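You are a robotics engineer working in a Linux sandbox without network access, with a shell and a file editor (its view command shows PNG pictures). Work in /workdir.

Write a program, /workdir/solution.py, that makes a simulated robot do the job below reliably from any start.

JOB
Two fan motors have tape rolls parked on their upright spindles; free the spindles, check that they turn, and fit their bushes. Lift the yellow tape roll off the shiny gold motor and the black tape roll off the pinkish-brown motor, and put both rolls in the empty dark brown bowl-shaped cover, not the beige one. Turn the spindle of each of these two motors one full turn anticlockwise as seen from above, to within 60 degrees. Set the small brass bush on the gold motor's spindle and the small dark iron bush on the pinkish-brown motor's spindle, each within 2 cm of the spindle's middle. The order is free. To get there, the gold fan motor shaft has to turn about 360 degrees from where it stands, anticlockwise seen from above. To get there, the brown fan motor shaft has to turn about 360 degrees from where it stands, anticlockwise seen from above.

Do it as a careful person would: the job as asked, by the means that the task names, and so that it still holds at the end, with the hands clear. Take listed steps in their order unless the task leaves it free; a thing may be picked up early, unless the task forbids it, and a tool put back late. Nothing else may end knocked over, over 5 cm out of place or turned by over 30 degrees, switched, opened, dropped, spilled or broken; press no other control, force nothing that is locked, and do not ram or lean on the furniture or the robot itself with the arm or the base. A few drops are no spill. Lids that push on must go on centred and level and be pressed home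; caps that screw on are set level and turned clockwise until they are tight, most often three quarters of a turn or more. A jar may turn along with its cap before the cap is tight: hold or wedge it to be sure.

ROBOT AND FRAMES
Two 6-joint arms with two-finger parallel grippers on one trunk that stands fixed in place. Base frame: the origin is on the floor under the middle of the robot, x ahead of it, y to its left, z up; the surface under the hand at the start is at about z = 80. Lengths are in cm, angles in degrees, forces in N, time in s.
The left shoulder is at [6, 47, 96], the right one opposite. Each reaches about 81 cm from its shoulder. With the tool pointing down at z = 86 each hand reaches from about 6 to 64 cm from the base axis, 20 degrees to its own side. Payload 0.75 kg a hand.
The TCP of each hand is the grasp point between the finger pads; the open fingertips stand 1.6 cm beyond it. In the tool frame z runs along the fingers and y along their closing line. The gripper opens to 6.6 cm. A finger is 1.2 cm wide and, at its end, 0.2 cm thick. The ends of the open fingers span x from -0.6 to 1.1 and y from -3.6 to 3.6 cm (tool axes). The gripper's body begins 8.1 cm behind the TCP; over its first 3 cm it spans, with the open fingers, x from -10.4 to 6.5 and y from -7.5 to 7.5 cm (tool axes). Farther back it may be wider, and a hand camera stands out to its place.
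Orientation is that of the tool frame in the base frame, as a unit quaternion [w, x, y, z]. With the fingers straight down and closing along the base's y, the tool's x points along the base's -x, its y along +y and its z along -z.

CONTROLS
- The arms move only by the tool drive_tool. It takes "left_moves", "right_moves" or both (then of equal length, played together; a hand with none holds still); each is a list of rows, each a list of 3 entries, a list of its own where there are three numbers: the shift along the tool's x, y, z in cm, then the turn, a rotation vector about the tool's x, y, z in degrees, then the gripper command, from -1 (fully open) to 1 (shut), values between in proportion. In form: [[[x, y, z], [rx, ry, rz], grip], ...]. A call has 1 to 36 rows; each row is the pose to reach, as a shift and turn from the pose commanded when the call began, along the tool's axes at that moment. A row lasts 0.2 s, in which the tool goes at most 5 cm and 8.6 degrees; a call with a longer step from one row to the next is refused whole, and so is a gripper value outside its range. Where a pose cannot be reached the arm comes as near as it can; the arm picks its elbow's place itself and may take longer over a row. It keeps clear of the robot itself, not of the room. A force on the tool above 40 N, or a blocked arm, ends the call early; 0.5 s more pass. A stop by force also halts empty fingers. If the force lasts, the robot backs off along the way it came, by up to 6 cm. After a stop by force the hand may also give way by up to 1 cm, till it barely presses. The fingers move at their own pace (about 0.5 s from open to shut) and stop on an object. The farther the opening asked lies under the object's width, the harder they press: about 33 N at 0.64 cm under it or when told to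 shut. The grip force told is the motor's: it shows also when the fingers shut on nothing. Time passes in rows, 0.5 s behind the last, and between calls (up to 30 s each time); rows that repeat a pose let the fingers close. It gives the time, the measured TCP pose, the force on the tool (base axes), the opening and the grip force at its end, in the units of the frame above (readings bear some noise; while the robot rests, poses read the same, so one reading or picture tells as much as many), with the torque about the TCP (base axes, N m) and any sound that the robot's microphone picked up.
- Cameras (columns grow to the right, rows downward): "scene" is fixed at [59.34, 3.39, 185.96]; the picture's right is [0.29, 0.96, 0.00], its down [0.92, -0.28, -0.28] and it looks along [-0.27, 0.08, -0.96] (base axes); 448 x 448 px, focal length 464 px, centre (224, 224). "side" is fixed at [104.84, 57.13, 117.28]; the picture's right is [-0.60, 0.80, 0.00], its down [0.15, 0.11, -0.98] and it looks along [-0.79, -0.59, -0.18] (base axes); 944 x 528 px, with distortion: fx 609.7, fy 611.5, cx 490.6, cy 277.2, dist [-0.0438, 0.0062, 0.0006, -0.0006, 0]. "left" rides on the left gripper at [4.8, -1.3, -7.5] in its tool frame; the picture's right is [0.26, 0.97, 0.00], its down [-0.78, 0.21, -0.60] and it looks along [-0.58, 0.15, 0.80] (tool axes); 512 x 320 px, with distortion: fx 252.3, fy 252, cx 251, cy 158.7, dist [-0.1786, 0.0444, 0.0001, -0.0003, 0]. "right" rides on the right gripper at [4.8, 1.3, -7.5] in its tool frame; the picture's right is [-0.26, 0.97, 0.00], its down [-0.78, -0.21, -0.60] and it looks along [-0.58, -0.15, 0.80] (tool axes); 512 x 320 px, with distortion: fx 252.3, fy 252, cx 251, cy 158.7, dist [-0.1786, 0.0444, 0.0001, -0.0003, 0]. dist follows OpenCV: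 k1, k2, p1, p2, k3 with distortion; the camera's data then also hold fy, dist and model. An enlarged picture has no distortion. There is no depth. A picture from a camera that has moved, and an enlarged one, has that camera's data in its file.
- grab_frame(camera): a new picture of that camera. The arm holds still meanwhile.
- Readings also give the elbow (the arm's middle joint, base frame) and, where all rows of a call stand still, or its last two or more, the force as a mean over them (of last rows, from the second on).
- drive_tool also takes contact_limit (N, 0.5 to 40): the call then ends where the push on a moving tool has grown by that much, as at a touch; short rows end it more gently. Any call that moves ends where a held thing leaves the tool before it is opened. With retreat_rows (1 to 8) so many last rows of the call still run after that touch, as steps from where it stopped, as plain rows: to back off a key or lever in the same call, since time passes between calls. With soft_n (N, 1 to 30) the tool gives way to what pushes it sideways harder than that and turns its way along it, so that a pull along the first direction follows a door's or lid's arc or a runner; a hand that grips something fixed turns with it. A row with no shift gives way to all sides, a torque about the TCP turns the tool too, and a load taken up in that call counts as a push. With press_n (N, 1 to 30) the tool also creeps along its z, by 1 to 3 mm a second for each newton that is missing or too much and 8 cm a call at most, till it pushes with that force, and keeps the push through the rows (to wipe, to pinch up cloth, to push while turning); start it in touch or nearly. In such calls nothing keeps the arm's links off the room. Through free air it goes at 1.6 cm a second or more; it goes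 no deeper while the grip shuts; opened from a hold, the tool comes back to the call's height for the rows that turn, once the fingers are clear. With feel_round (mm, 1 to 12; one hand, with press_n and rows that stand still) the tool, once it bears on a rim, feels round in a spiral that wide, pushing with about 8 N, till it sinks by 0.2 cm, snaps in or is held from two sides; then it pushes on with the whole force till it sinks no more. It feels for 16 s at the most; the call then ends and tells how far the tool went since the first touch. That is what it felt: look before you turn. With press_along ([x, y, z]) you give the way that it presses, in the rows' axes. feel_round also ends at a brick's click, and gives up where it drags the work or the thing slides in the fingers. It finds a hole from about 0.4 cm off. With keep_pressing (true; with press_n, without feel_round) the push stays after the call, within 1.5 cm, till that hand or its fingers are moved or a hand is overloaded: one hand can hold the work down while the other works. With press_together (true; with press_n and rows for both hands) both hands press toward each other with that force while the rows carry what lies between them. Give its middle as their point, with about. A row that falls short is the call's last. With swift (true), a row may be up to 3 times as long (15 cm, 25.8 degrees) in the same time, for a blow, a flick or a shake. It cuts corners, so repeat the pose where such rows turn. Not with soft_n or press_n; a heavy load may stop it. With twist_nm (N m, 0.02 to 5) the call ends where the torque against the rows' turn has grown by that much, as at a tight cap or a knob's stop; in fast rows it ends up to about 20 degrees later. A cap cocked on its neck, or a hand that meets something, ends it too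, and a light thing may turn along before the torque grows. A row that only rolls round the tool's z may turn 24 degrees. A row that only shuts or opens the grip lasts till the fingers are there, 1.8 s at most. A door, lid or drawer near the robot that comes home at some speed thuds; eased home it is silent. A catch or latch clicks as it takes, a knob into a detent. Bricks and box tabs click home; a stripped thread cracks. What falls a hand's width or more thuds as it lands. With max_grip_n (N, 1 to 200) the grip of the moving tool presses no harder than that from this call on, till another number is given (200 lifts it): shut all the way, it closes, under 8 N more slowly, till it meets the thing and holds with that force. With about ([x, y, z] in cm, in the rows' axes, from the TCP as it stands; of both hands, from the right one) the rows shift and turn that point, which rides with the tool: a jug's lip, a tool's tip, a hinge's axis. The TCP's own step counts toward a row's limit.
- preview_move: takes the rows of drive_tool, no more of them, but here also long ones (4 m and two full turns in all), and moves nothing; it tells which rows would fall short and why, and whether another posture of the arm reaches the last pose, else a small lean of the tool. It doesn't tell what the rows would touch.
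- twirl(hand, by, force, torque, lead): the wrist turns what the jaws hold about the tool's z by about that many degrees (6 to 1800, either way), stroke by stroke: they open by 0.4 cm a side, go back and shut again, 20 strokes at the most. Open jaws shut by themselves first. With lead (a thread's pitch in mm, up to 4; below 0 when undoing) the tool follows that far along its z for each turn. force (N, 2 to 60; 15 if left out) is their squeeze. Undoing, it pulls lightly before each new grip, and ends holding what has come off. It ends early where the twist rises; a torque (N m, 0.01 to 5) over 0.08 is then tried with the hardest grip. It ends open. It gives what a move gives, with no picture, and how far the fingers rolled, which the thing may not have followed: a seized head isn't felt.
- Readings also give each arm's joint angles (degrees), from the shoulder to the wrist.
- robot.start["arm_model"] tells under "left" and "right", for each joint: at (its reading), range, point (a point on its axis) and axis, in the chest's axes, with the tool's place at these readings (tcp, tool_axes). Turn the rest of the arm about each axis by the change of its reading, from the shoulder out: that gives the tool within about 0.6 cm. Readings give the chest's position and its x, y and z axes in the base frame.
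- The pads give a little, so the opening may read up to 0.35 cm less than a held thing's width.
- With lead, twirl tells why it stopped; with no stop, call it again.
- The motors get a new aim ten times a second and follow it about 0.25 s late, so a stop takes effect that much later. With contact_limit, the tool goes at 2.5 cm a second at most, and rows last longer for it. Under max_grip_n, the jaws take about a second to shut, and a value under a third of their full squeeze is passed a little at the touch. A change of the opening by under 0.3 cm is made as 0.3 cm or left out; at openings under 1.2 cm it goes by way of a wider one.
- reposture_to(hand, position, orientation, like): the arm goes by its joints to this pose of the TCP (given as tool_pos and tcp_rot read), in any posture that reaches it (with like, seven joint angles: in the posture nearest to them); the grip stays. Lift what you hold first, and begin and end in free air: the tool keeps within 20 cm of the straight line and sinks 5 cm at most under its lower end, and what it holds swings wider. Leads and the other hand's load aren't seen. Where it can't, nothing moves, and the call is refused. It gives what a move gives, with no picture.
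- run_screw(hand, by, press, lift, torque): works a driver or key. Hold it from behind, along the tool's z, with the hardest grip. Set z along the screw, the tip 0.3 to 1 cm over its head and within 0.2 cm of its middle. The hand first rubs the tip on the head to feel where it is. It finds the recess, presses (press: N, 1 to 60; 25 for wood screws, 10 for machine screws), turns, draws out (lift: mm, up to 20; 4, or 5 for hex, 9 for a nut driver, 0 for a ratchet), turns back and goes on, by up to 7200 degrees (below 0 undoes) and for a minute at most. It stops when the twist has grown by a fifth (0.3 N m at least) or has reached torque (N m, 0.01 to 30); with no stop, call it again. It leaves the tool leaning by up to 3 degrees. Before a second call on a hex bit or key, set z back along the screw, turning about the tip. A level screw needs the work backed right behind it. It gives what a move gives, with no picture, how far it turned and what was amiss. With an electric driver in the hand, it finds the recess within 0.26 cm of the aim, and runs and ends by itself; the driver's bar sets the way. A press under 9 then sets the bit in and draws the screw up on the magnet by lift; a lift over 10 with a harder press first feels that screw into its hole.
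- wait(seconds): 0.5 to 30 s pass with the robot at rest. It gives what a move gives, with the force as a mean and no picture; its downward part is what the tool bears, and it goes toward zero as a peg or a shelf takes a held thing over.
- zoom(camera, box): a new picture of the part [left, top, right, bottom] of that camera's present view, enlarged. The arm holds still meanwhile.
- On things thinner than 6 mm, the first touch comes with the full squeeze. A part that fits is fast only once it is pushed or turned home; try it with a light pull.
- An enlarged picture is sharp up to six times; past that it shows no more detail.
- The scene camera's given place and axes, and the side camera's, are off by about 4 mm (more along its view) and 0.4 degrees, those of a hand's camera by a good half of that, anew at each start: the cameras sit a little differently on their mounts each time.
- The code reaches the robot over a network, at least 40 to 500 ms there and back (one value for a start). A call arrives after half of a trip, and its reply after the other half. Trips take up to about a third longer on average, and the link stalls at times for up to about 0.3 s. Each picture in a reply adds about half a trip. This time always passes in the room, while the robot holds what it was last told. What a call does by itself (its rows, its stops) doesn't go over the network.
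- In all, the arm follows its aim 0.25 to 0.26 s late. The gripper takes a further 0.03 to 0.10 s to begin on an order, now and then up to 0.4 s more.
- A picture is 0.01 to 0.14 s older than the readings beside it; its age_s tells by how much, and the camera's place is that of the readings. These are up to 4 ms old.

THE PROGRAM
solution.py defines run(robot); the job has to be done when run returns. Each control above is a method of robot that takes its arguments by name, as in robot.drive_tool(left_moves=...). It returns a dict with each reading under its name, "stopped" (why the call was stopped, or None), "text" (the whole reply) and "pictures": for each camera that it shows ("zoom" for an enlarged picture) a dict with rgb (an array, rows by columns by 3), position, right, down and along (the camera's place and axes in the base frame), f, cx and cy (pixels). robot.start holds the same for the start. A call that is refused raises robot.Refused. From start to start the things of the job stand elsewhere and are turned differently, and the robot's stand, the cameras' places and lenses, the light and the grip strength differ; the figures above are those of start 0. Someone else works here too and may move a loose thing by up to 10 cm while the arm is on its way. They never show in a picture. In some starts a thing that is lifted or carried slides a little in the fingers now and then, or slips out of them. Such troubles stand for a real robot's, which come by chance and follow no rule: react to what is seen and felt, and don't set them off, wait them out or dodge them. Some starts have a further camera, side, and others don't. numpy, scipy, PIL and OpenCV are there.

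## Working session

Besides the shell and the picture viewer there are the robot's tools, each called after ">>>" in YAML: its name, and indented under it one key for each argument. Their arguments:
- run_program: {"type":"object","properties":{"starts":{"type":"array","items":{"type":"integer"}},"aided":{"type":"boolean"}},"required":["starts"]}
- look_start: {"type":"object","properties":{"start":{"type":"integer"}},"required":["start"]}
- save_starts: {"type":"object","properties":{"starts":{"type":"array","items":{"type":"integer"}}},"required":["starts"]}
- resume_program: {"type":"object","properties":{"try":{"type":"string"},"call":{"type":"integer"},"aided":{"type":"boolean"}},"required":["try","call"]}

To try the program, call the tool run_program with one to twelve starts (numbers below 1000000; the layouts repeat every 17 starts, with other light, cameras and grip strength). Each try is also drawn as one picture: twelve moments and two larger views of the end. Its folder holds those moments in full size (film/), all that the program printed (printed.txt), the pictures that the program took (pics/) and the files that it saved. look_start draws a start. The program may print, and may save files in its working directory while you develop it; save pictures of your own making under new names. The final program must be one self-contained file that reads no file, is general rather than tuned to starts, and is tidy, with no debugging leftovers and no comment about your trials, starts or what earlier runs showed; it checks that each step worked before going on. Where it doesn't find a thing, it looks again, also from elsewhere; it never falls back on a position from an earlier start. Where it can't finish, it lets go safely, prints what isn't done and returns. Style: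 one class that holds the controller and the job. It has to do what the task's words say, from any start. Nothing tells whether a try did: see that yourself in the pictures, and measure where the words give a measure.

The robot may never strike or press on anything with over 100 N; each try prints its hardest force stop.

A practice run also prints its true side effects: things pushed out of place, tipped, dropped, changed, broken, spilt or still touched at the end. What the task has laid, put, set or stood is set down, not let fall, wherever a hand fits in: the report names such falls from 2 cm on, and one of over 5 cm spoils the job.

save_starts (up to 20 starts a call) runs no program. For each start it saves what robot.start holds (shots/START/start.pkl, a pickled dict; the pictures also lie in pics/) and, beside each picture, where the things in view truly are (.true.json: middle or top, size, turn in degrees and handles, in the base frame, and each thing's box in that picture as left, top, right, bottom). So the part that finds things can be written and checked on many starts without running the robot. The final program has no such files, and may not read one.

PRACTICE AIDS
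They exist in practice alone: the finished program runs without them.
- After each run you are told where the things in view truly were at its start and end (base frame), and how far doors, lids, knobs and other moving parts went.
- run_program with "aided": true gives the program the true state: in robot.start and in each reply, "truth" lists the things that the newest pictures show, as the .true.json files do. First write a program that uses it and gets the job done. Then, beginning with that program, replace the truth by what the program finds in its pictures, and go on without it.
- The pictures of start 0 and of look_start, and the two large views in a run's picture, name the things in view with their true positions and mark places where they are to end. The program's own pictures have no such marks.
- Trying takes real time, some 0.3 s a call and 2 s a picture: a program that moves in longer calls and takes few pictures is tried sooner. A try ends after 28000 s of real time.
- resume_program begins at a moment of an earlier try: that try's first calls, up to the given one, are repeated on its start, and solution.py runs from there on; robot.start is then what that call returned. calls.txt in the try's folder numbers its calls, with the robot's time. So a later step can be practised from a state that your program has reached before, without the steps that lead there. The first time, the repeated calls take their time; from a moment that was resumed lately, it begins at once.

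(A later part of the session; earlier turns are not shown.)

```bash
cd /workdir && ls && ls runs && cat dev/build.sh && cat dev/head.py && cat dev/vision.py
```

```text
dev
mont.py
mz.py
pics
runs
shots
solution.py
start0
002_start0
003_start0
004_start1
004_start12
004_start3
004_start4
005_start0
#!/bin/bash
cd /workdir/dev
if [ "$1" = final ]; then cat head.py vision.py job.py > ../solution.py; else cat head.py vision.py job.py hooks.py $1 > ../solution.py; fi
cat head.py vision.py job.py > sol.py
python3 -c "import ast;ast.parse(open('../solution.py').read())"
"""Frees two fan motor spindles, turns each once round and fits their bushes.

Everything in the job is round, so each thing is described by its circular edges and found by
fitting those to a picture. The fixed camera says roughly where things are. The hand cameras,
calibrated on their own fingers, then give each pose in the frame that the arm reads, so the
arm's own errors drop out. Lengths are in cm, angles in degrees.
"""
import cv2
import numpy as np
from scipy.spatial.transform import Rotation

UP = np.array([0.0, 0.0, 1.0])
BENCH = 80.0

# A shape is given about its own axis: edge circles (r, z), straight sides (r, z0, z1), the
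# material that can hide them (r0, r1, z0, z1), the circles to search for, and circles on which
# its colour is read.
SHAPES = {
    "yellow roll": {
        "height": 1.8, "radius": 2.0,
        "rings": [(2.0, 1.72), (1.92, 1.8), (1.28, 1.8), (1.2, 1.72), (2.0, 0.07)],
        "walls": [(2.0, 0.15, 1.65)],
        "solid": [(1.2, 2.0, 0.07, 1.72), (1.28, 1.92, 0, 1.8)],
        "marks": [(2.0, 1.8), (1.2, 1.8)], "paint": [(1.6, 1.8)]},
    "black roll": {
        "height": 1.8, "radius": 3.0,
        "rings": [(3.0, 1.72), (2.92, 1.8), (1.7, 1.77), (1.61, 1.7), (3.0, 0.06)],
        "walls": [(3.0, 0.15, 1.65)],
        "solid": [(1.61, 3.0, 0.06, 1.7), (1.72, 2.92, 0, 1.78)],
        "marks": [(3.0, 1.8), (1.62, 1.8)], "paint": [(2.3, 1.8)]},
    "brass bush": {
        "height": 1.4, "radius": 1.6,
        "rings": [(0.775, 1.32), (0.857, 1.4), (1.22, 1.4), (1.3, 1.32), (1.6, 0.11), (1.52, 0.2),
                  (1.3, 0.2), (0.78, 0.07)],
        "walls": [(1.3, 0.3, 1.25)],
        "solid": [(0.78, 1.3, 0.07, 1.32), (0.86, 1.22, 0, 1.4), (0.86, 1.6, 0, 0.11)],
        "marks": [(0.8, 1.4), (1.28, 1.4), (1.6, 0.1)], "paint": [(1.04, 1.4)]},
    "cover": {
        "height": 4.5, "radius": 7.0,
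        "rings": [(5.85, 4.29), (7.0, 4.33), (6.84, 4.5), (2.09, 1.55), (1.76, 1.52)],
        "walls": [],
        "solid": [(5.87, 6.2, 1.5, 4.25), (5.87, 6.95, 4.0, 4.25), (1.78, 2.08, 0, 1.5)],
        "marks": [(5.85, 4.3), (6.95, 4.3), (2.09, 1.55), (1.76, 1.55)], "paint": [(6.3, 4.3)]},
    "gold motor": {
        "height": 3.0, "radius": 8.6, "level": 6.4,
        "rings": [(0.435, 3.0), (0.71, 2.98), (2.4, -0.5), (8.58, -3.37), (7.45, -3.02)],
        "walls": [(0.75, 0.3, 2.8)],
        "solid": [(0, 0.75, 0, 2.92), (0, 2, -1, 0), (0, 5, -3, -0.9), (0, 6.7, -3, -1.6),
                  (0, 7.2, -3.4, -2.3), (0, 8.5, -3.8, -3.4)],
        "marks": [(8.6, -3.4), (7.3, -2.8)], "paint": [(4.5, -0.9)]},
    "brown motor": {
        "height": 2.0, "radius": 9.5, "level": 8.4,
        "rings": [(0.435, 2.0), (0.71, 1.98), (2.4, -0.5), (9.5, -4.88), (8.21, -4.45)],
        "walls": [(0.75, 0.3, 1.8)],
        "solid": [(0, 0.75, 0, 1.92), (0, 2, -1, 0), (0, 5.3, -4, -1.1), (0, 7.4, -4, -2.1),
                  (0, 8.0, -4.8, -3.0), (0, 9.4, -5.3, -4.9)],
        "marks": [(9.5, -4.86), (8.1, -4.0)], "paint": [(4.5, -0.9)]},
}
SHAPES["iron bush"] = SHAPES["brass bush"]

# The gripper, in the tool frame with the jaws shut (for the finger on the +y side).
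TIP = np.array([0.3, 0.0, 1.65])
FINGER_EDGES = np.array([[[-0.19, 0.0, 1.59], [0.81, 0.035, 1.71]],
                         [[-0.19, 0.0, 1.59], [-2.03, 0.51, -3.5]],
                         [[0.81, 0.035, 1.71], [1.7, 2.28, -3.0]]])
FINGER_ROOT = np.array([[-2.9, 0.75, -6.0], [2.6, 0.75, -6.0], [2.3, 3.7, -6.0], [-2.0, 3.7, -6.0]])
FULL_OPENING = 6.6
WRIST = 20.0
EASY_REACH = 56.0


def unit(v):
    v = np.asarray(v, float)
    return v / np.linalg.norm(v, axis=-1, keepdims=True)


def across(axis):
    """Two unit vectors square to the axis and to each other."""
    u = unit(np.cross([0, 1, 0] if abs(axis[1]) < 0.9 else [1, 0, 0], axis))
    return u, np.cross(axis, u)


def project(pic, pts):
    """Pixel coordinates of points; nan where the lens does not see them."""
    d = np.asarray(pts, float) - pic["position"]
    depth = d @ pic["along"]
    depth = np.where(depth > 0.5, depth, np.nan)
    x, y = d @ pic["right"] / depth, d @ pic["down"] / depth
    if "dist" in pic:
        k1, k2, p1, p2, k3 = pic["dist"]
        r2 = x * x + y * y
        s = np.where(r2 < 4, 1 + r2 * (k1 + r2 * (k2 + r2 * k3)), np.nan)
        x, y = (x * s + 2 * p1 * x * y + p2 * (r2 + 2 * x * x),
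                y * s + 2 * p2 * x * y + p1 * (r2 + 2 * y * y))
    return np.stack([pic["cx"] + pic["f"] * x, pic["cy"] + pic.get("fy", pic["f"]) * y], -1)


def sample(image, uv):
    """Image values at a 2-d array of pixel coordinates; zero outside."""
    where = np.nan_to_num(uv - 0.5, nan=-99).clip(-99, 9999).astype(np.float32)
    return cv2.remap(image, where, None, cv2.INTER_LINEAR)


def prepare(pic):
    """Adds what the finders need: gradients, their noise, and the usable pixels."""
    pic = dict(pic)
    pic["colour"] = np.asarray(pic["rgb"], np.float32)
    pic["tone"] = np.sqrt(pic["colour"] + 12)
    soft = cv2.GaussianBlur(pic["tone"], (0, 0), 1.0)
    pic["gx"], pic["gy"] = cv2.Sobel(soft, -1, 1, 0) / 8, cv2.Sobel(soft, -1, 0, 1) / 8
    pic["noise"] = max(0.02, float(np.percentile(np.linalg.norm(pic["gx"], axis=2), 40)))
    pic["clear"] = np.zeros(soft.shape[:2], np.float32)
    pic["clear"][2:-2, 2:-2] = 1
    return pic


def outline(shape, centre, axis, eye):
    """Points and tangents of those edges of a round thing that it does not hide itself."""
    u, v = across(axis)
    basis = np.array([u, v, axis])
    eye = basis @ (eye - centre)
    pts, tangents = [], []
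    for r, z in shape["rings"]:
        t = np.linspace(0, 2 * np.pi, int(36 + 8 * r), endpoint=False)
        pts.append(np.stack([r * np.cos(t), r * np.sin(t), np.full_like(t, z)], 1))
        tangents.append(np.stack([-np.sin(t), np.cos(t), 0 * t], 1))
    for r, z0, z1 in shape["walls"]:
        off = np.hypot(eye[0], eye[1])
        for side in (-1, 1) if off > 1.5 * r else ():
            t = np.arctan2(eye[1], eye[0]) + side * np.arccos(r / off)
            pts.append([[r * np.cos(t), r * np.sin(t), z] for z in np.linspace(z0, z1, 8)])
            tangents.append(np.tile(UP, (8, 1)))
    pts, tangents = np.vstack(pts), np.vstack(tangents)
    rays = pts[:, None] + unit(eye - pts)[:, None] * np.geomspace(0.04, 12, 40)[:, None]
    r, z = np.hypot(rays[..., 0], rays[..., 1]), rays[..., 2]
    seen = np.ones(len(pts), bool)
    for r0, r1, z0, z1 in shape["solid"]:
        seen &= ~((r > r0 + 0.01) & (r < r1 - 0.01) & (z > z0 + 0.01) & (z < z1 - 0.01)).any(1)
    return centre + pts[seen] @ basis, tangents[seen] @ basis


def nearby_edges(pic, pts, tangents, centre, reach):
    """For each model point in view: how a shift and a turn about centre move it across
    its edge (pixels), and the offsets and strengths of the picture's edges near it."""
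    uv = project(pic, pts)
    keep = sample(pic["clear"], uv[None])[0] > 0.99
    if keep.sum() < 12:
        return None
    pts, uv = pts[keep], uv[keep]
    along = unit(project(pic, pts + 0.01 * tangents[keep]) - uv)
    normal = np.stack([along[:, 1], -along[:, 0]], 1)
    shift = np.stack([((project(pic, pts + 0.01 * e) - uv) * normal).sum(1) / 0.01 for e in np.eye(3)], 1)
    jacobian = np.hstack([shift, np.cross(pts - centre, shift)])
    steps = np.arange(-np.ceil(reach), np.ceil(reach) + 0.1, 0.5)
    line = uv[:, None] + normal[:, None] * steps[:, None]
    gx, gy = (sum(sample(pic[g], line + k * along[:, None]) for k in (-1.5, 0, 1.5)) / 3 for g in ("gx", "gy"))
    nx, ny = normal[:, 0, None, None], normal[:, 1, None, None]
    square = np.linalg.norm(gx * nx + gy * ny, axis=2)
    askew = np.linalg.norm(gy * nx - gx * ny, axis=2)[:, 1:-1]
    before, here, after = square[:, :-2], square[:, 1:-1], square[:, 2:]
    peak = (here > before) & (here >= after) & (sample(pic["clear"], line)[:, 1:-1] > 0.99)
    strength = np.maximum(here - 2 * askew, 0) ** 2
    weight = peak * strength / (strength + (3 * pic["noise"]) ** 2)
    offset = steps[1:-1] + 0.25 * (before - after) / np.minimum(before - 2 * here + after, -1e-9)
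    best = np.argsort(-weight, axis=1)[:, :8]
    return jacobian, np.take_along_axis(offset, best, 1), np.take_along_axis(weight, best, 1)


def best_motion(edges, mean, spread, seeds, window):
    """The small motion that lays the model on the edges best, from each of the seeds,
    held by a prior (mean, spread). Gives it and the share of the model that is matched."""
    jacobian, offset, weight = edges
    stiffness = np.diag(1 / spread ** 2)
    worth = 60 / len(offset)
    motion = seeds
    for width in np.r_[np.geomspace(max(window, 1.2), 1.0, 8), 1.0, 1.0, 1.0]:
        miss = offset - (motion @ jacobian.T)[..., None]
        like = weight * np.exp(-0.5 * (miss / width) ** 2)
        total = like.sum(2)
        trust = worth * total / (total + 0.15) / width ** 2
        aim = (like * offset).sum(2) / (total + 1e-9)
        weighted = jacobian.T * trust[:, None]
        motion = np.linalg.solve(weighted @ jacobian + stiffness,
                                 weighted @ aim[..., None] + (stiffness @ mean)[:, None])[..., 0]
    share = like.max(2).mean(1)
    best = np.argmax(share - 0.005 * (((motion - mean) / spread) ** 2).sum(1))
    return motion[best], float(share[best])


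def fit(pic, shape, centre, axis, slack, tilt):
    """Refines the pose of a round thing (the middle of its foot, and its axis) in a
    picture. slack (cm) and tilt (degrees) say how far off the given pose may be."""
    grip = centre + shape["height"] * axis
    spread = np.r_[[max(2 * slack, 0.5)] * 3, [np.radians(tilt)] * 3]
    gone = np.zeros(6)
    random = np.random.default_rng(0)
    for scatter in (1.0, 0.4, 0.15):
        sight = grip - pic["position"]
        scale = pic["f"] / np.linalg.norm(sight)
        doubt = scatter * scale * (0.5 * slack + 0.4 * np.radians(tilt) * shape["height"])
        pts, tangents = outline(shape, grip - shape["height"] * axis, axis, pic["position"])
        edges = nearby_edges(pic, pts, tangents, grip, 3 * doubt + 5)
        if edges is None:
            return None
        seeds = random.normal(size=(24, 6)) * scatter * np.r_[[0.3 * slack] * 3, spread[3:] * 0.7]
        seeds[:, :3] += random.normal(size=(24, 1)) * scatter * slack * unit(sight)
        seeds[0] = 0
        motion, share = best_motion(edges, -gone, spread, seeds, 0.5 * doubt)
        gone += motion
        grip, axis = grip + motion[:3], Rotation.from_rotvec(motion[3:]).apply(axis)
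    return {"centre": grip - shape["height"] * axis, "axis": axis, "match": share,
            "in_view": len(edges[0]) / len(pts)}


def candidates(pic, shape, middle, span, count):
    """The likeliest places of an upright round thing whose foot is level with middle and
    within span of it, best first: its main rings are sought in views from straight above."""
    pixel = np.linalg.norm(middle - pic["position"]) / pic["f"]
    radii = [r for r, _ in shape["marks"]]
    cell = max(0.7 * pixel, min(radii) / 8, max(radii) / 45)
    rim = int(max(radii) / cell) + 4
    n = int(span / cell) + rim
    steps = np.arange(-n, n + 1) * cell
    grid = np.stack(np.meshgrid(middle[0] + steps, middle[1] + steps, middle[2]), -1)[:, :, 0]
    kx, ky = np.meshgrid(steps[n - rim:n + rim + 1], steps[n - rim:n + rim + 1])
    angle = 2 * np.arctan2(ky, kx)
    tone = cv2.GaussianBlur(pic["tone"], (0, 0), max(0.5, 0.5 * cell / pixel))
    score = 0
    for z in {z for _, z in shape["marks"]}:
        uv = project(pic, grid + z * UP)
        flat = cv2.GaussianBlur(sample(tone, uv), (0, 0), 0.7)
        clear = cv2.erode(sample(pic["clear"], uv), np.ones((5, 5), np.uint8)) > 0.99
        gx, gy = cv2.Sobel(flat, -1, 1, 0) / 8, cv2.Sobel(flat, -1, 0, 1) / 8
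        power = (gx * gx + gy * gy).sum(2)
        if not clear.any():
            return []
        norm = clear / (power + 4 * np.median(power[clear]) + 1e-4)
        kernel = 0
        for r in (r for r, level in shape["marks"] if level == z):
            ring = np.exp(-0.5 * ((np.hypot(kx, ky) - r) / cell) ** 2)
            kernel = kernel + ring / ring.sum() / len(radii)
        score = score + cv2.filter2D((gx * gx - gy * gy).sum(2) * norm, -1, kernel * np.cos(angle))
        score = score + cv2.filter2D((2 * gx * gy).sum(2) * norm, -1, kernel * np.sin(angle))
    score = score[rim:-rim, rim:-rim].astype(np.float32)
    peaks = np.argwhere((score >= cv2.dilate(score, np.ones((9, 9), np.uint8))) & (score > 0.05))
    peaks = sorted(peaks, key=lambda p: -score[p[0], p[1]])[:count]
    return [(grid[i + rim, j + rim], float(score[i, j])) for i, j in peaks]
```

```bash
cd /workdir && cat dev/job.py && cat dev/hooks.py
```

```text
def circle(centre, axis, r, z, count=40):
    u, v = across(axis)
    t = np.linspace(0, 2 * np.pi, count, endpoint=False)[:, None]
    return centre + z * axis + r * (np.cos(t) * u + np.sin(t) * v)


def colour_of(pic, shape, pose):
    pts = np.vstack([circle(pose["centre"], pose["axis"], r, z) for r, z in shape["paint"]])
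    uv = project(pic, pts)[None]
    seen = sample(pic["clear"], uv)[0] > 0.99
    return np.median(sample(pic["colour"], uv)[0][seen], 0) + 1 if seen.sum() > 4 else None


def looks_like(name, colour, pic):
    """Whether a colour suits the named thing, judged against the picture's brightness."""
    if colour is None:
        return False
    r, g, b = colour
    light = g / pic["grey"]
    return {"yellow roll": b < 0.65 * g and g > 0.8 * r,
            "black roll": r < 1.3 * b and light < 1.3,
            "brass bush": light > 1.15,
            "iron bush": light <= 1.15,
            "cover": g - b < 0.17 * g,
            "gold motor": g - b > 0.1 * g and light > 1.1 and g > 0.76 * r,
            "brown motor": g - b < 0.15 * g and r > 1.12 * g}[name]


def hide(pic, pts):
    """Marks the part of a picture that a convex body covers as unusable."""
    uv = project(pic, pts)
    uv = uv[np.isfinite(uv).all(1)].clip(-2e4, 2e4).astype(np.int32)
    if len(uv) > 2:
        hull = cv2.convexHull(uv)
        cv2.fillConvexPoly(pic["clear"], hull, 0)
        cv2.polylines(pic["clear"], [hull], True, 0, 5)


def finger(side, opening):
    """Points over the surface of one finger, in the tool frame."""
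    tip = FINGER_EDGES[0][[0, 1, 1, 0]]
    t = np.linspace(0, 1, 24)[:, None, None]
    pts = (tip + t * (FINGER_ROOT - tip)).reshape(-1, 3)
    return (pts + [0, opening / 2, 0]) * [1, side, 1]


def turn_between(a, b):
    """The least rotation that takes direction a to direction b."""
    cross = np.cross(a, b)
    size = np.linalg.norm(cross)
    return Rotation.from_rotvec(cross / max(size, 1e-9) * np.arctan2(size, a @ b)).as_matrix()


def attitude(heading, lean, axis=UP):
    """Tool axes for fingers that point down the axis and lean out towards the heading."""
    return turn_between(UP, axis) @ Rotation.from_euler("ZY", [heading, 180 - lean], degrees=True).as_matrix()


def level(heading):
    return np.array([np.cos(np.radians(heading)), np.sin(np.radians(heading)), 0.0])


def angle_between(a, b):
    return float(np.degrees(np.arccos(np.clip(a @ b, -1, 1))))


class SpindleJob:
    SIDES = {"right": ("brown motor", "black roll", "iron bush"),
             "left": ("gold motor", "yellow roll", "brass bush")}

    def __init__(self, robot):
        self.robot = robot
        self.now = dict(robot.start)
        chest = np.array(self.now["chest position"])
        self.shoulder = {h: chest + self.now["arm_model"][h]["point"][1] for h in self.SIDES}
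        self.grip = {h: -1.0 for h in self.SIDES}
        self.held = {h: None for h in self.SIDES}
        self.mount, self.mount_error = {}, {}
        for hand in self.SIDES:
            pos, rot = self.pose(hand)
            pic = robot.start["pictures"][hand]
            self.mount[hand] = rot.T @ (pic["position"] - pos), rot.T @ self.camera_axes(pic)
            self.mount_error[hand] = np.zeros(3)
        self.lens = dict(robot.start["pictures"])
        self.grey = {}
        self.where = {}

    # ---- moving

    def call(self, control, **args):
        reply = getattr(self.robot, control)(**args)
        self.now.update(reply)
        return reply

    def pose(self, hand):
        w, x, y, z = self.now[f"{hand}_tcp_rot"]
        return np.array(self.now[f"{hand}_tool_pos"]), Rotation.from_quat([x, y, z, w]).as_matrix()

    def tip(self, hand):
        pos, rot = self.pose(hand)
        return pos + rot @ TIP

    def opening(self, hand):
        return self.now[f"{hand}_gripper_width"]

    def follow(self, hand, path, **options):
        """Drives through poses (fingertip place, tool axes); gives the reason for a stop."""
        pos, rot = self.pose(hand)
        rows = [[(rot.T @ (tip - axes @ TIP - pos)).tolist(),
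                 Rotation.from_matrix(rot.T @ axes).as_rotvec(degrees=True).tolist(), self.grip[hand]]
                for tip, axes in path]
        stopped = self.call("drive_tool", **{f"{hand}_moves": rows}, **options)["stopped"]
        if self.held[hand] and self.opening(hand) < 0.5:
            name, self.held[hand] = self.held[hand]["name"], None
            raise RuntimeError(f"the {name} slipped out of the fingers")
        return stopped

    def line(self, hand, tip, axes, pace=4.0):
        start, rot = self.tip(hand), self.pose(hand)[1]
        turn = Rotation.from_matrix(axes @ rot.T).as_rotvec()
        count = 1.5 * max(np.linalg.norm(tip - start) / pace, np.degrees(np.linalg.norm(turn)) / 8)
        count = int(np.clip(np.ceil(count), 1, 36))
        ease = [t * t * (3 - 2 * t) for t in np.arange(1, count + 1) / count]
        return [(start + t * (tip - start), Rotation.from_rotvec(t * turn).as_matrix() @ rot) for t in ease]

    def move(self, hand, tip, axes=None, within=1.0, pace=4.0, **options):
        """Takes the fingertips to a place, making up for friction till they are within so much."""
        axes = self.pose(hand)[1] if axes is None else axes
        for _ in range(7):
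            stopped = self.follow(hand, self.line(hand, tip, axes, pace), **options)
            if stopped:
                raise RuntimeError(f"the {hand} hand was stopped: {stopped}")
            miss = np.linalg.norm(self.tip(hand) - tip)
            if miss < within:
                return
        if miss > within + 0.5:
            raise RuntimeError(f"the {hand} hand stays {miss:.1f} cm short")

    def travel(self, hand, tip, axes, height, within=1.0):
        """Moves to a place by a way that keeps the fingertips at least at a height."""
        here = self.tip(hand)
        if np.linalg.norm((tip - here)[:2]) > 3:
            if here[2] < height - 0.5:
                self.move(hand, np.r_[here[:2], height], within=1.5)
            if tip[2] < height - 0.5:
                self.move(hand, np.r_[tip[:2], height], axes, within=1.5)
        self.move(hand, tip, axes, within)

    def jaws(self, hand, opening):
        self.grip[hand] = float(np.clip(1 - 2 * opening / FULL_OPENING, -1, 1))
        return self.call("drive_tool", **{f"{hand}_moves": [[[0, 0, 0], [0, 0, 0], self.grip[hand]]]})

    def heading(self, hand, place):
        out = place - self.shoulder[hand]
        return float(np.degrees(np.arctan2(out[1], out[0])))

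    def stretch(self, hand, tip, axes):
        """How far the wrist is from the shoulder in this pose."""
        return np.linalg.norm(tip - axes @ (TIP + [0, 0, WRIST]) - self.shoulder[hand])

    def lean_for(self, hand, tip, swing=0):
        """The least outward lean that brings a place within easy reach, or None."""
        for lean in range(0, 38, 2):
            if self.stretch(hand, tip, attitude(self.heading(hand, tip) + swing, lean)) <= EASY_REACH:
                return lean
        return None

    def park(self, hand):
        """Takes a hand up and out of the fixed camera's view of the bench."""
        heading = 20.0
        place = np.r_[(self.shoulder[hand] + (20 if hand == "left" else 23) * level(heading))[:2], BENCH + 31]
        here = self.tip(hand)
        if np.linalg.norm(here - place) < 3:
            return
        if here[2] < BENCH + 18:
            self.move(hand, here + (BENCH + 18 - here[2]) * UP - 0.3 * (BENCH + 18 - here[2]) * level(self.heading(hand, here)), within=2)
        self.move(hand, place, attitude(heading, 0), within=2)

    # ---- seeing

    @staticmethod
    def camera_axes(pic):
        return np.stack([pic["right"], pic["down"], pic["along"]], 1)

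    def picture(self, camera, around=None, size=None, bare=False):
        """A new picture; with around and size (cm), enlarged to that part of the room."""
        if around is None:
            pic = self.lens[camera] = self.call("grab_frame", camera=camera)["pictures"][camera]
        else:
            view = dict(self.lens[camera])
            if camera in self.SIDES:
                pos, rot = self.pose(camera)
                view["position"] = pos + rot @ (self.mount[camera][0] + self.mount_error[camera])
                view["right"], view["down"], view["along"] = (rot @ self.mount[camera][1]).T
            frame = np.array(view["rgb"].shape[1::-1], float)
            half = 0.5 * size * view["f"] / np.linalg.norm(around - view["position"]) * frame / frame[1]
            half = np.clip(half, frame / 14, frame / 2.2)
            middle = np.clip(np.nan_to_num(project(view, around)), half, frame - half)
            box = np.r_[middle - half, middle + half].round().astype(int).tolist()
            pic = self.call("zoom", camera=camera, box=box)["pictures"]["zoom"]
        pic = prepare(pic)
        if around is None or camera not in self.grey:
            self.grey[camera] = float(np.median(pic["colour"][..., 1]))
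        pic["grey"] = self.grey[camera]
        if camera in self.SIDES:
            rot = self.camera_axes(pic) @ self.mount[camera][1].T
            pos = pic["position"] - rot @ self.mount[camera][0]
            pic["tool"] = pos, rot
            pic["position"] = pic["position"] + rot @ self.mount_error[camera]
            for side in () if bare else (-1, 1):
                hide(pic, pos + finger(side, self.opening(camera)) @ rot.T)
        return pic

    def calibrate(self, hand):
        """Finds where the hand camera truly sits by fitting the outline of the open fingers."""
        pic = self.picture(hand, bare=True)
        pos, rot = pic["tool"]
        ends = np.vstack([(FINGER_EDGES + [0, self.opening(hand) / 2, 0]) * [1, side, 1] for side in (-1, 1)]) @ rot.T
        t = np.linspace(0.12, 0.88, 18)[:, None, None]
        pts = pos + (ends[:, 0] + t * (ends[:, 1] - ends[:, 0])).reshape(-1, 3)
        tangents = np.tile(unit(ends[:, 1] - ends[:, 0]), (len(t), 1))
        shift, random = np.zeros(3), np.random.default_rng(0)
        spread = np.r_[[0.5] * 3, [1e-5] * 3]
        for reach, window, scatter in ((32, 6, 0.3), (12, 3, 0.06), (6, 1.5, 0.02)):
            edges = nearby_edges(pic, pts + shift, tangents, pos, reach)
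            seeds = random.normal(size=(120, 6)) * np.r_[[scatter] * 3, 0, 0, 0]
            motion, share = best_motion(edges, np.r_[-shift, 0, 0, 0], spread, seeds, window)
            shift = shift + motion[:3]
        if share > 0.5:
            self.mount_error[hand] = self.mount_error[hand] - rot.T @ shift
        self.note("calibrate", hand, self.mount_error[hand], share)
        return share > 0.5

    def note(self, *things):
        pass

    def survey(self, name, heights=(0,), near=None, span=42):
        """Looks for a thing with the fixed camera; gives its pose or None."""
        shape = SHAPES[name]
        pic = self.picture("scene")
        middle = np.r_[(42, 10) if near is None else near[:2], BENCH]
        found = [c for z in heights for c in candidates(pic, shape, middle + z * UP, span, 25)]
        tried = 0
        for centre, _ in sorted(found, key=lambda c: -c[1]):
            rough = {"centre": centre, "axis": UP}
            if "bush" in name and any(np.linalg.norm((centre - self.where[m]["centre"])[:2]) < 8 for m in ("gold motor", "brown motor")):
                continue
            if not looks_like(name, colour_of(pic, shape, rough), pic):
                continue
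            close = self.picture("scene", centre + 0.5 * shape["height"] * UP, 2 * shape["radius"] + 5)
            for centre, _ in candidates(close, shape, centre, 1.5, 1):
                pose = fit(close, shape, centre, UP, 0.3, 0.5)
                if pose and pose["match"] > 0.5 and looks_like(name, colour_of(close, shape, pose), close):
                    pose["centre"] = centre
                    self.where[name] = pose
                    self.note("survey", name, centre, pose["match"], colour_of(close, shape, pose), pic["grey"])
                    return pose
            tried += 1
            if tried == 5:
                break
        return None

    def spot(self, pic, name, guess, span, tilt=4.0, shape=None):
        """The pose of a thing in a hand picture, within span of a guess, or None."""
        shape = shape or SHAPES[name]
        starts = [c for c, _ in candidates(pic, shape, guess["centre"], span, 3)] if span > 0.5 else [guess["centre"]]
        poses = [fit(pic, shape, c, guess["axis"], 0.4, tilt) for c in starts]
        poses = [p for p in poses if p and p["match"] > 0.4 and p["in_view"] > 0.25]
        best = max(poses, key=lambda p: p["match"], default=None)
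        if best:
            self.note("spot", name, best["centre"], np.degrees(best["axis"][:2]), best["match"], best["in_view"], colour_of(pic, shape, best), pic["grey"])
        return best

    def need(self, pose, name):
        if pose is None:
            raise RuntimeError(f"the {name} is not where it was")
        return pose

    def spindle_shape(self, motor, roll=None):
        shape = dict(SHAPES[motor])
        shape["marks"] = [(0.435, shape["height"]), (0.73, shape["height"])]
        if roll:
            shape["solid"] = shape["solid"] + SHAPES[roll]["solid"]
        return shape

    def view_motor(self, hand, motor, roll=None):
        """Looks at a whole motor from a hand."""
        guess = self.where[motor]
        heading = self.heading(hand, guess["centre"])
        self.jaws(hand, FULL_OPENING)
        self.travel(hand, guess["centre"] - 7 * level(heading) + 9 * UP, attitude(heading, 0), BENCH + 15)
        self.calibrate(hand)
        pic = self.picture(hand)
        return self.need(self.spot(pic, motor, guess, 4, shape=self.spindle_shape(motor, roll)), motor), pic

    def in_hand(self, hand, pic):
        """Measures the held thing in the tool frame and hides it in the picture."""
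        held = self.held[hand]
        pos, rot = pic["tool"]
        guess = {"centre": pos + rot @ held["centre"], "axis": rot @ held["axis"]}
        pose = self.spot(pic, held["name"], guess, 0, tilt=6)
        if pose:
            held["centre"], held["axis"] = rot.T @ (pose["centre"] - pos), rot.T @ pose["axis"]
            self.note("in hand", held["centre"], np.degrees(held["axis"][:2]))
        shape, shown = SHAPES[held["name"]], pose or guess
        hide(pic, np.vstack([circle(shown["centre"], shown["axis"], r, z) for r, z in shape["rings"]]))
        return pose

    # ---- handling

    def pick(self, hand, name, pose, heading, lean, clear):
        """Grips a thing across its outside and lifts it along its axis by clear."""
        shape = SHAPES[name]
        depth = 0.4 + 0.008 * lean
        self.jaws(hand, min(FULL_OPENING, 2 * shape["radius"] + 1.4))
        for _ in range(3):
            axes = attitude(heading, lean, pose["axis"])
            self.move(hand, pose["centre"] + clear * pose["axis"], axes, within=0.3)
            pic = self.picture(hand, pose["centre"] + 0.5 * shape["height"] * UP, 2 * shape["radius"] + 2.5)
            last, pose = pose, self.need(self.spot(pic, name, pose, 1.5, tilt=2), name)
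            if np.linalg.norm(pose["centre"] - last["centre"]) < 0.5 and angle_between(pose["axis"], last["axis"]) < 2:
                break
        axes = attitude(heading, lean, pose["axis"])
        self.move(hand, pose["centre"] + (shape["height"] + 0.5) * pose["axis"], axes, within=0.12, pace=1.5)
        self.move(hand, pose["centre"] + depth * pose["axis"], axes, within=0.15, pace=0.7)
        pos, rot = self.pose(hand)
        self.jaws(hand, 0)
        self.note("gripped", name, self.opening(hand))
        if not 1.2 * shape["radius"] < self.opening(hand) < 2 * shape["radius"] + 0.3:
            raise RuntimeError(f"the fingers missed the {name}")
        self.held[hand] = {"name": name, "centre": rot.T @ (pose["centre"] - pos) * [1, 0, 1], "axis": rot.T @ pose["axis"]}
        self.move(hand, self.tip(hand) + clear * pose["axis"], axes, pace=1.0)

    def carrying(self, hand, centre, axis, heading):
        """The hand pose that puts the held thing at centre along axis."""
        held = self.held[hand]
        axes = attitude(heading, np.degrees(np.arctan2(held["axis"][0], -held["axis"][2])) * -1, axis)
        axes = turn_between(axes @ held["axis"], axis) @ axes
        return centre + axes @ (TIP - held["centre"]), axes

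    def release(self, hand, opening):
        self.held[hand] = None
        self.jaws(hand, opening)

    def stow_roll(self, hand):
        motor, roll, _ = self.SIDES[hand]
        cover = self.where["cover"]
        if roll == "black roll":
            self.side = self.heading(hand, cover["centre"])
            offset, towards = 2.2 * level(self.side), self.side
        else:
            offset = -3.2 * level(self.side)
            towards = self.heading(hand, cover["centre"])
            towards += (self.side - towards + 90) % 180 - 90
        pose, pic = self.view_motor(hand, motor, roll)
        pose = self.need(self.spot(pic, roll, pose, 1.5, tilt=0.5), roll)
        lean = max(self.lean_for(hand, pose["centre"] + 4 * UP), self.lean_for(hand, cover["centre"] + offset + 7 * UP))
        self.pick(hand, roll, pose, self.heading(hand, pose["centre"]), lean, SHAPES[motor]["height"] + 1.0)
        self.in_hand(hand, self.picture(hand))
        axis = pose["axis"]
        self.travel(hand, *self.carrying(hand, cover["centre"] + offset + 7 * UP, axis, towards), self.tip(hand)[2] - 1.5)
        pic = self.picture(hand)
        self.in_hand(hand, pic)
        cover = self.need(self.spot(pic, "cover", {"centre": cover["centre"], "axis": axis}, 3, tilt=2), "cover")
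        axis = cover["axis"]
        place = cover["centre"] + turn_between(UP, axis) @ offset + 1.7 * axis
        self.move(hand, *self.carrying(hand, place + 3.3 * axis, axis, towards), within=0.15)
        self.move(hand, *self.carrying(hand, place, axis, towards), within=0.2, pace=0.8)
        self.release(hand, 2 * SHAPES[roll]["radius"] + 0.5)
        self.move(hand, self.tip(hand) + 6 * axis, pace=1.5)

    def turn_spindle(self, hand):
        motor = self.SIDES[hand][0]
        pose, _ = self.view_motor(hand, motor)
        shape = self.spindle_shape(motor)
        top = shape["height"]
        heading = self.heading(hand, pose["centre"])
        lean = self.lean_for(hand, pose["centre"] + (top + 1) * UP, 45)
        self.move(hand, pose["centre"] + (top + 1.5) * pose["axis"], attitude(heading, lean, pose["axis"]), within=0.3)
        self.jaws(hand, 4.0)
        pic = self.picture(hand, pose["centre"] + 0.5 * top * UP, 7)
        pose = self.need(self.spot(pic, motor, pose, 1.2, tilt=1.5, shape=shape), motor)
        axis, hold = pose["axis"], pose["centre"] + (top - 1.2) * pose["axis"]
        self.move(hand, hold, attitude(heading, lean, axis), within=0.2, pace=1.0)
        turned = 0.0
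        while turned < 345:
            stroke = min(92, 362 - turned)
            self.move(hand, hold, attitude(heading - stroke / 2, lean, axis), within=0.12)
            self.jaws(hand, 0)
            before = self.pose(hand)[1]
            self.note("spindle", self.opening(hand), self.now[f"{hand}_contact_force"])
            if not 1.0 < self.opening(hand) < 1.9:
                raise RuntimeError("the fingers missed the spindle")
            hold = self.tip(hand)
            path = [(hold, Rotation.from_rotvec(a * axis, degrees=True).as_matrix() @ before) for a in np.linspace(0, stroke, 19)[1:]]
            stopped = self.follow(hand, path)
            turned += Rotation.from_matrix(self.pose(hand)[1] @ before.T).as_rotvec(degrees=True) @ axis
            self.note("turned", turned, stopped, self.opening(hand), self.now[f"{hand}_contact_force"], self.tip(hand) - hold)
            self.jaws(hand, 4.0)
            hold = pose["centre"] + (top - 1.2) * pose["axis"]
        self.move(hand, hold + 3 * axis, attitude(heading, lean, axis), pace=1.5)
        pic = self.picture(hand, pose["centre"] + 0.5 * top * UP, 7)
        self.seen = self.need(self.spot(pic, motor, pose, 1.2, tilt=1.5, shape=shape), motor)

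    def fit_bush(self, hand):
        motor, _, bush = self.SIDES[hand]
        spindle, shape = self.seen, self.spindle_shape(motor)
        top = shape["height"]
        towards = self.heading(hand, spindle["centre"])
        pose = self.where[bush]
        heading = self.heading(hand, pose["centre"])
        self.jaws(hand, FULL_OPENING)
        self.travel(hand, pose["centre"] - 3 * level(heading) + 12 * UP, attitude(heading, 0), BENCH + 12)
        pose = self.need(self.spot(self.picture(hand), bush, {"centre": pose["centre"], "axis": spindle["axis"]}, 12, tilt=1), bush)
        heading = self.heading(hand, pose["centre"])
        lean = max(self.lean_for(hand, pose["centre"] + 3 * UP), self.lean_for(hand, spindle["centre"] + 2.4 * level(towards) + (top + 1.6) * UP))
        self.travel(hand, pose["centre"] + 6 * UP, attitude(heading, lean), BENCH + 7)
        self.pick(hand, bush, pose, heading, lean, 3.0)
        self.in_hand(hand, self.picture(hand, self.tip(hand), 5))
        self.move(hand, self.tip(hand) + 3 * UP)
        axis = spindle["axis"]
        self.move(hand, *self.carrying(hand, spindle["centre"] - 4 * level(towards) + (top + 1.5) * axis, axis, towards))
        for _ in range(2):
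            self.move(hand, *self.carrying(hand, spindle["centre"] + 2.4 * level(towards) + (top + 1.2) * axis, axis, towards), within=0.3)
            pic = self.picture(hand, self.tip(hand) - 1.8 * level(towards) - 1.0 * UP, 7.5)
            self.in_hand(hand, pic)
            spindle = self.need(self.spot(pic, motor, spindle, 1.2, tilt=1.5, shape=shape), motor)
            axis = spindle["axis"]
        self.move(hand, *self.carrying(hand, spindle["centre"] + (top + 0.6) * axis, axis, towards), within=0.15, pace=1.0)
        self.move(hand, *self.carrying(hand, spindle["centre"] + (top + 0.15) * axis, axis, towards), within=0.07, pace=0.5)
        self.note("over", self.tip(hand))
        reply = self.call("drive_tool", **{f"{hand}_moves": [[[0, 0, 0], [0, 0, 0], self.grip[hand]]] * 5}, press_n=10, feel_round=4, press_along=(self.pose(hand)[1].T @ -axis).tolist())
        self.note("felt", self.tip(hand), reply["text"])
        self.picture(hand, self.tip(hand), 6)
        self.release(hand, 4.2)
        self.move(hand, self.tip(hand) + 4 * axis, pace=1.5)
        self.picture(hand, spindle["centre"], 7)

    def run(self):
        for hand in self.SIDES:
            self.park(hand)
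        for name in ("gold motor", "brown motor", "cover", "brass bush", "iron bush"):
            self.survey(name, (SHAPES[name].get("level", 0),))
        for hand in self.SIDES:
            for step in (self.stow_roll, self.turn_spindle, self.fit_bush):
                try:
                    step(hand)
                except RuntimeError as trouble:
                    print(trouble)
                    break
            self.park(hand)


def run(robot):
    SpindleJob(robot).run()


import pickle as _pk
_LOG = []
_NOTES = open('notes.txt', 'w')
def _fmt(t):
    if isinstance(t, np.ndarray): return str(np.round(t, 2).tolist())
    if isinstance(t, float): return '%.2f' % t
    return str(t)
def _note(self, *things):
    print('[%d %.0fs]' % (self._n, self.now['time']), *map(_fmt, things), file=_NOTES, flush=True)
SpindleJob.note = _note
SpindleJob._n = 0
_call = SpindleJob.call
_T = {}
def _c(self, control, **args):
    r = _call(self, control, **args); self._n += 1
    for t in r.get('truth', []): _T[t['name']] = t
    if r.get('stopped'): self.note('STOP', r['stopped'])
    if control not in ('zoom', 'grab_frame'):
        _LOG.append(dict(kind='move', n=self._n, control=control, args=args, st={k: v for k, v in r.items() if k not in ('pictures', 'truth')}, T={t['name']: t for t in r.get('truth', [])}))
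    return r
SpindleJob.call = _c
_picture = SpindleJob.picture
def _p(self, camera, *a, **k):
    pic = _picture(self, camera, *a, **k); pic['n'] = self._n; pic['camera'] = camera
    _LOG.append(dict(kind='pic', n=self._n, camera=camera, pic={k: v for k, v in pic.items() if k not in ('colour', 'tone', 'gx', 'gy', 'clear')}, T=dict(_T), opening=self.opening(camera) if camera in self.SIDES else None))
    return pic
SpindleJob.picture = _p
_fit = fit
def fit(pic, shape, centre, axis, slack, tilt):
    r = _fit(pic, shape, centre, axis, slack, tilt)
    _LOG.append(dict(kind='fit', n=pic.get('n'), shape=shape, guess=(centre, axis, slack, tilt), result=None if r is None else dict(r), clear=np.packbits(pic['clear'] > 0.5)))
    return r
def run(robot):
    job = SpindleJob(robot)
    try: job.run()
    finally: _pk.dump(_LOG, open('log.pkl', 'wb'))
```

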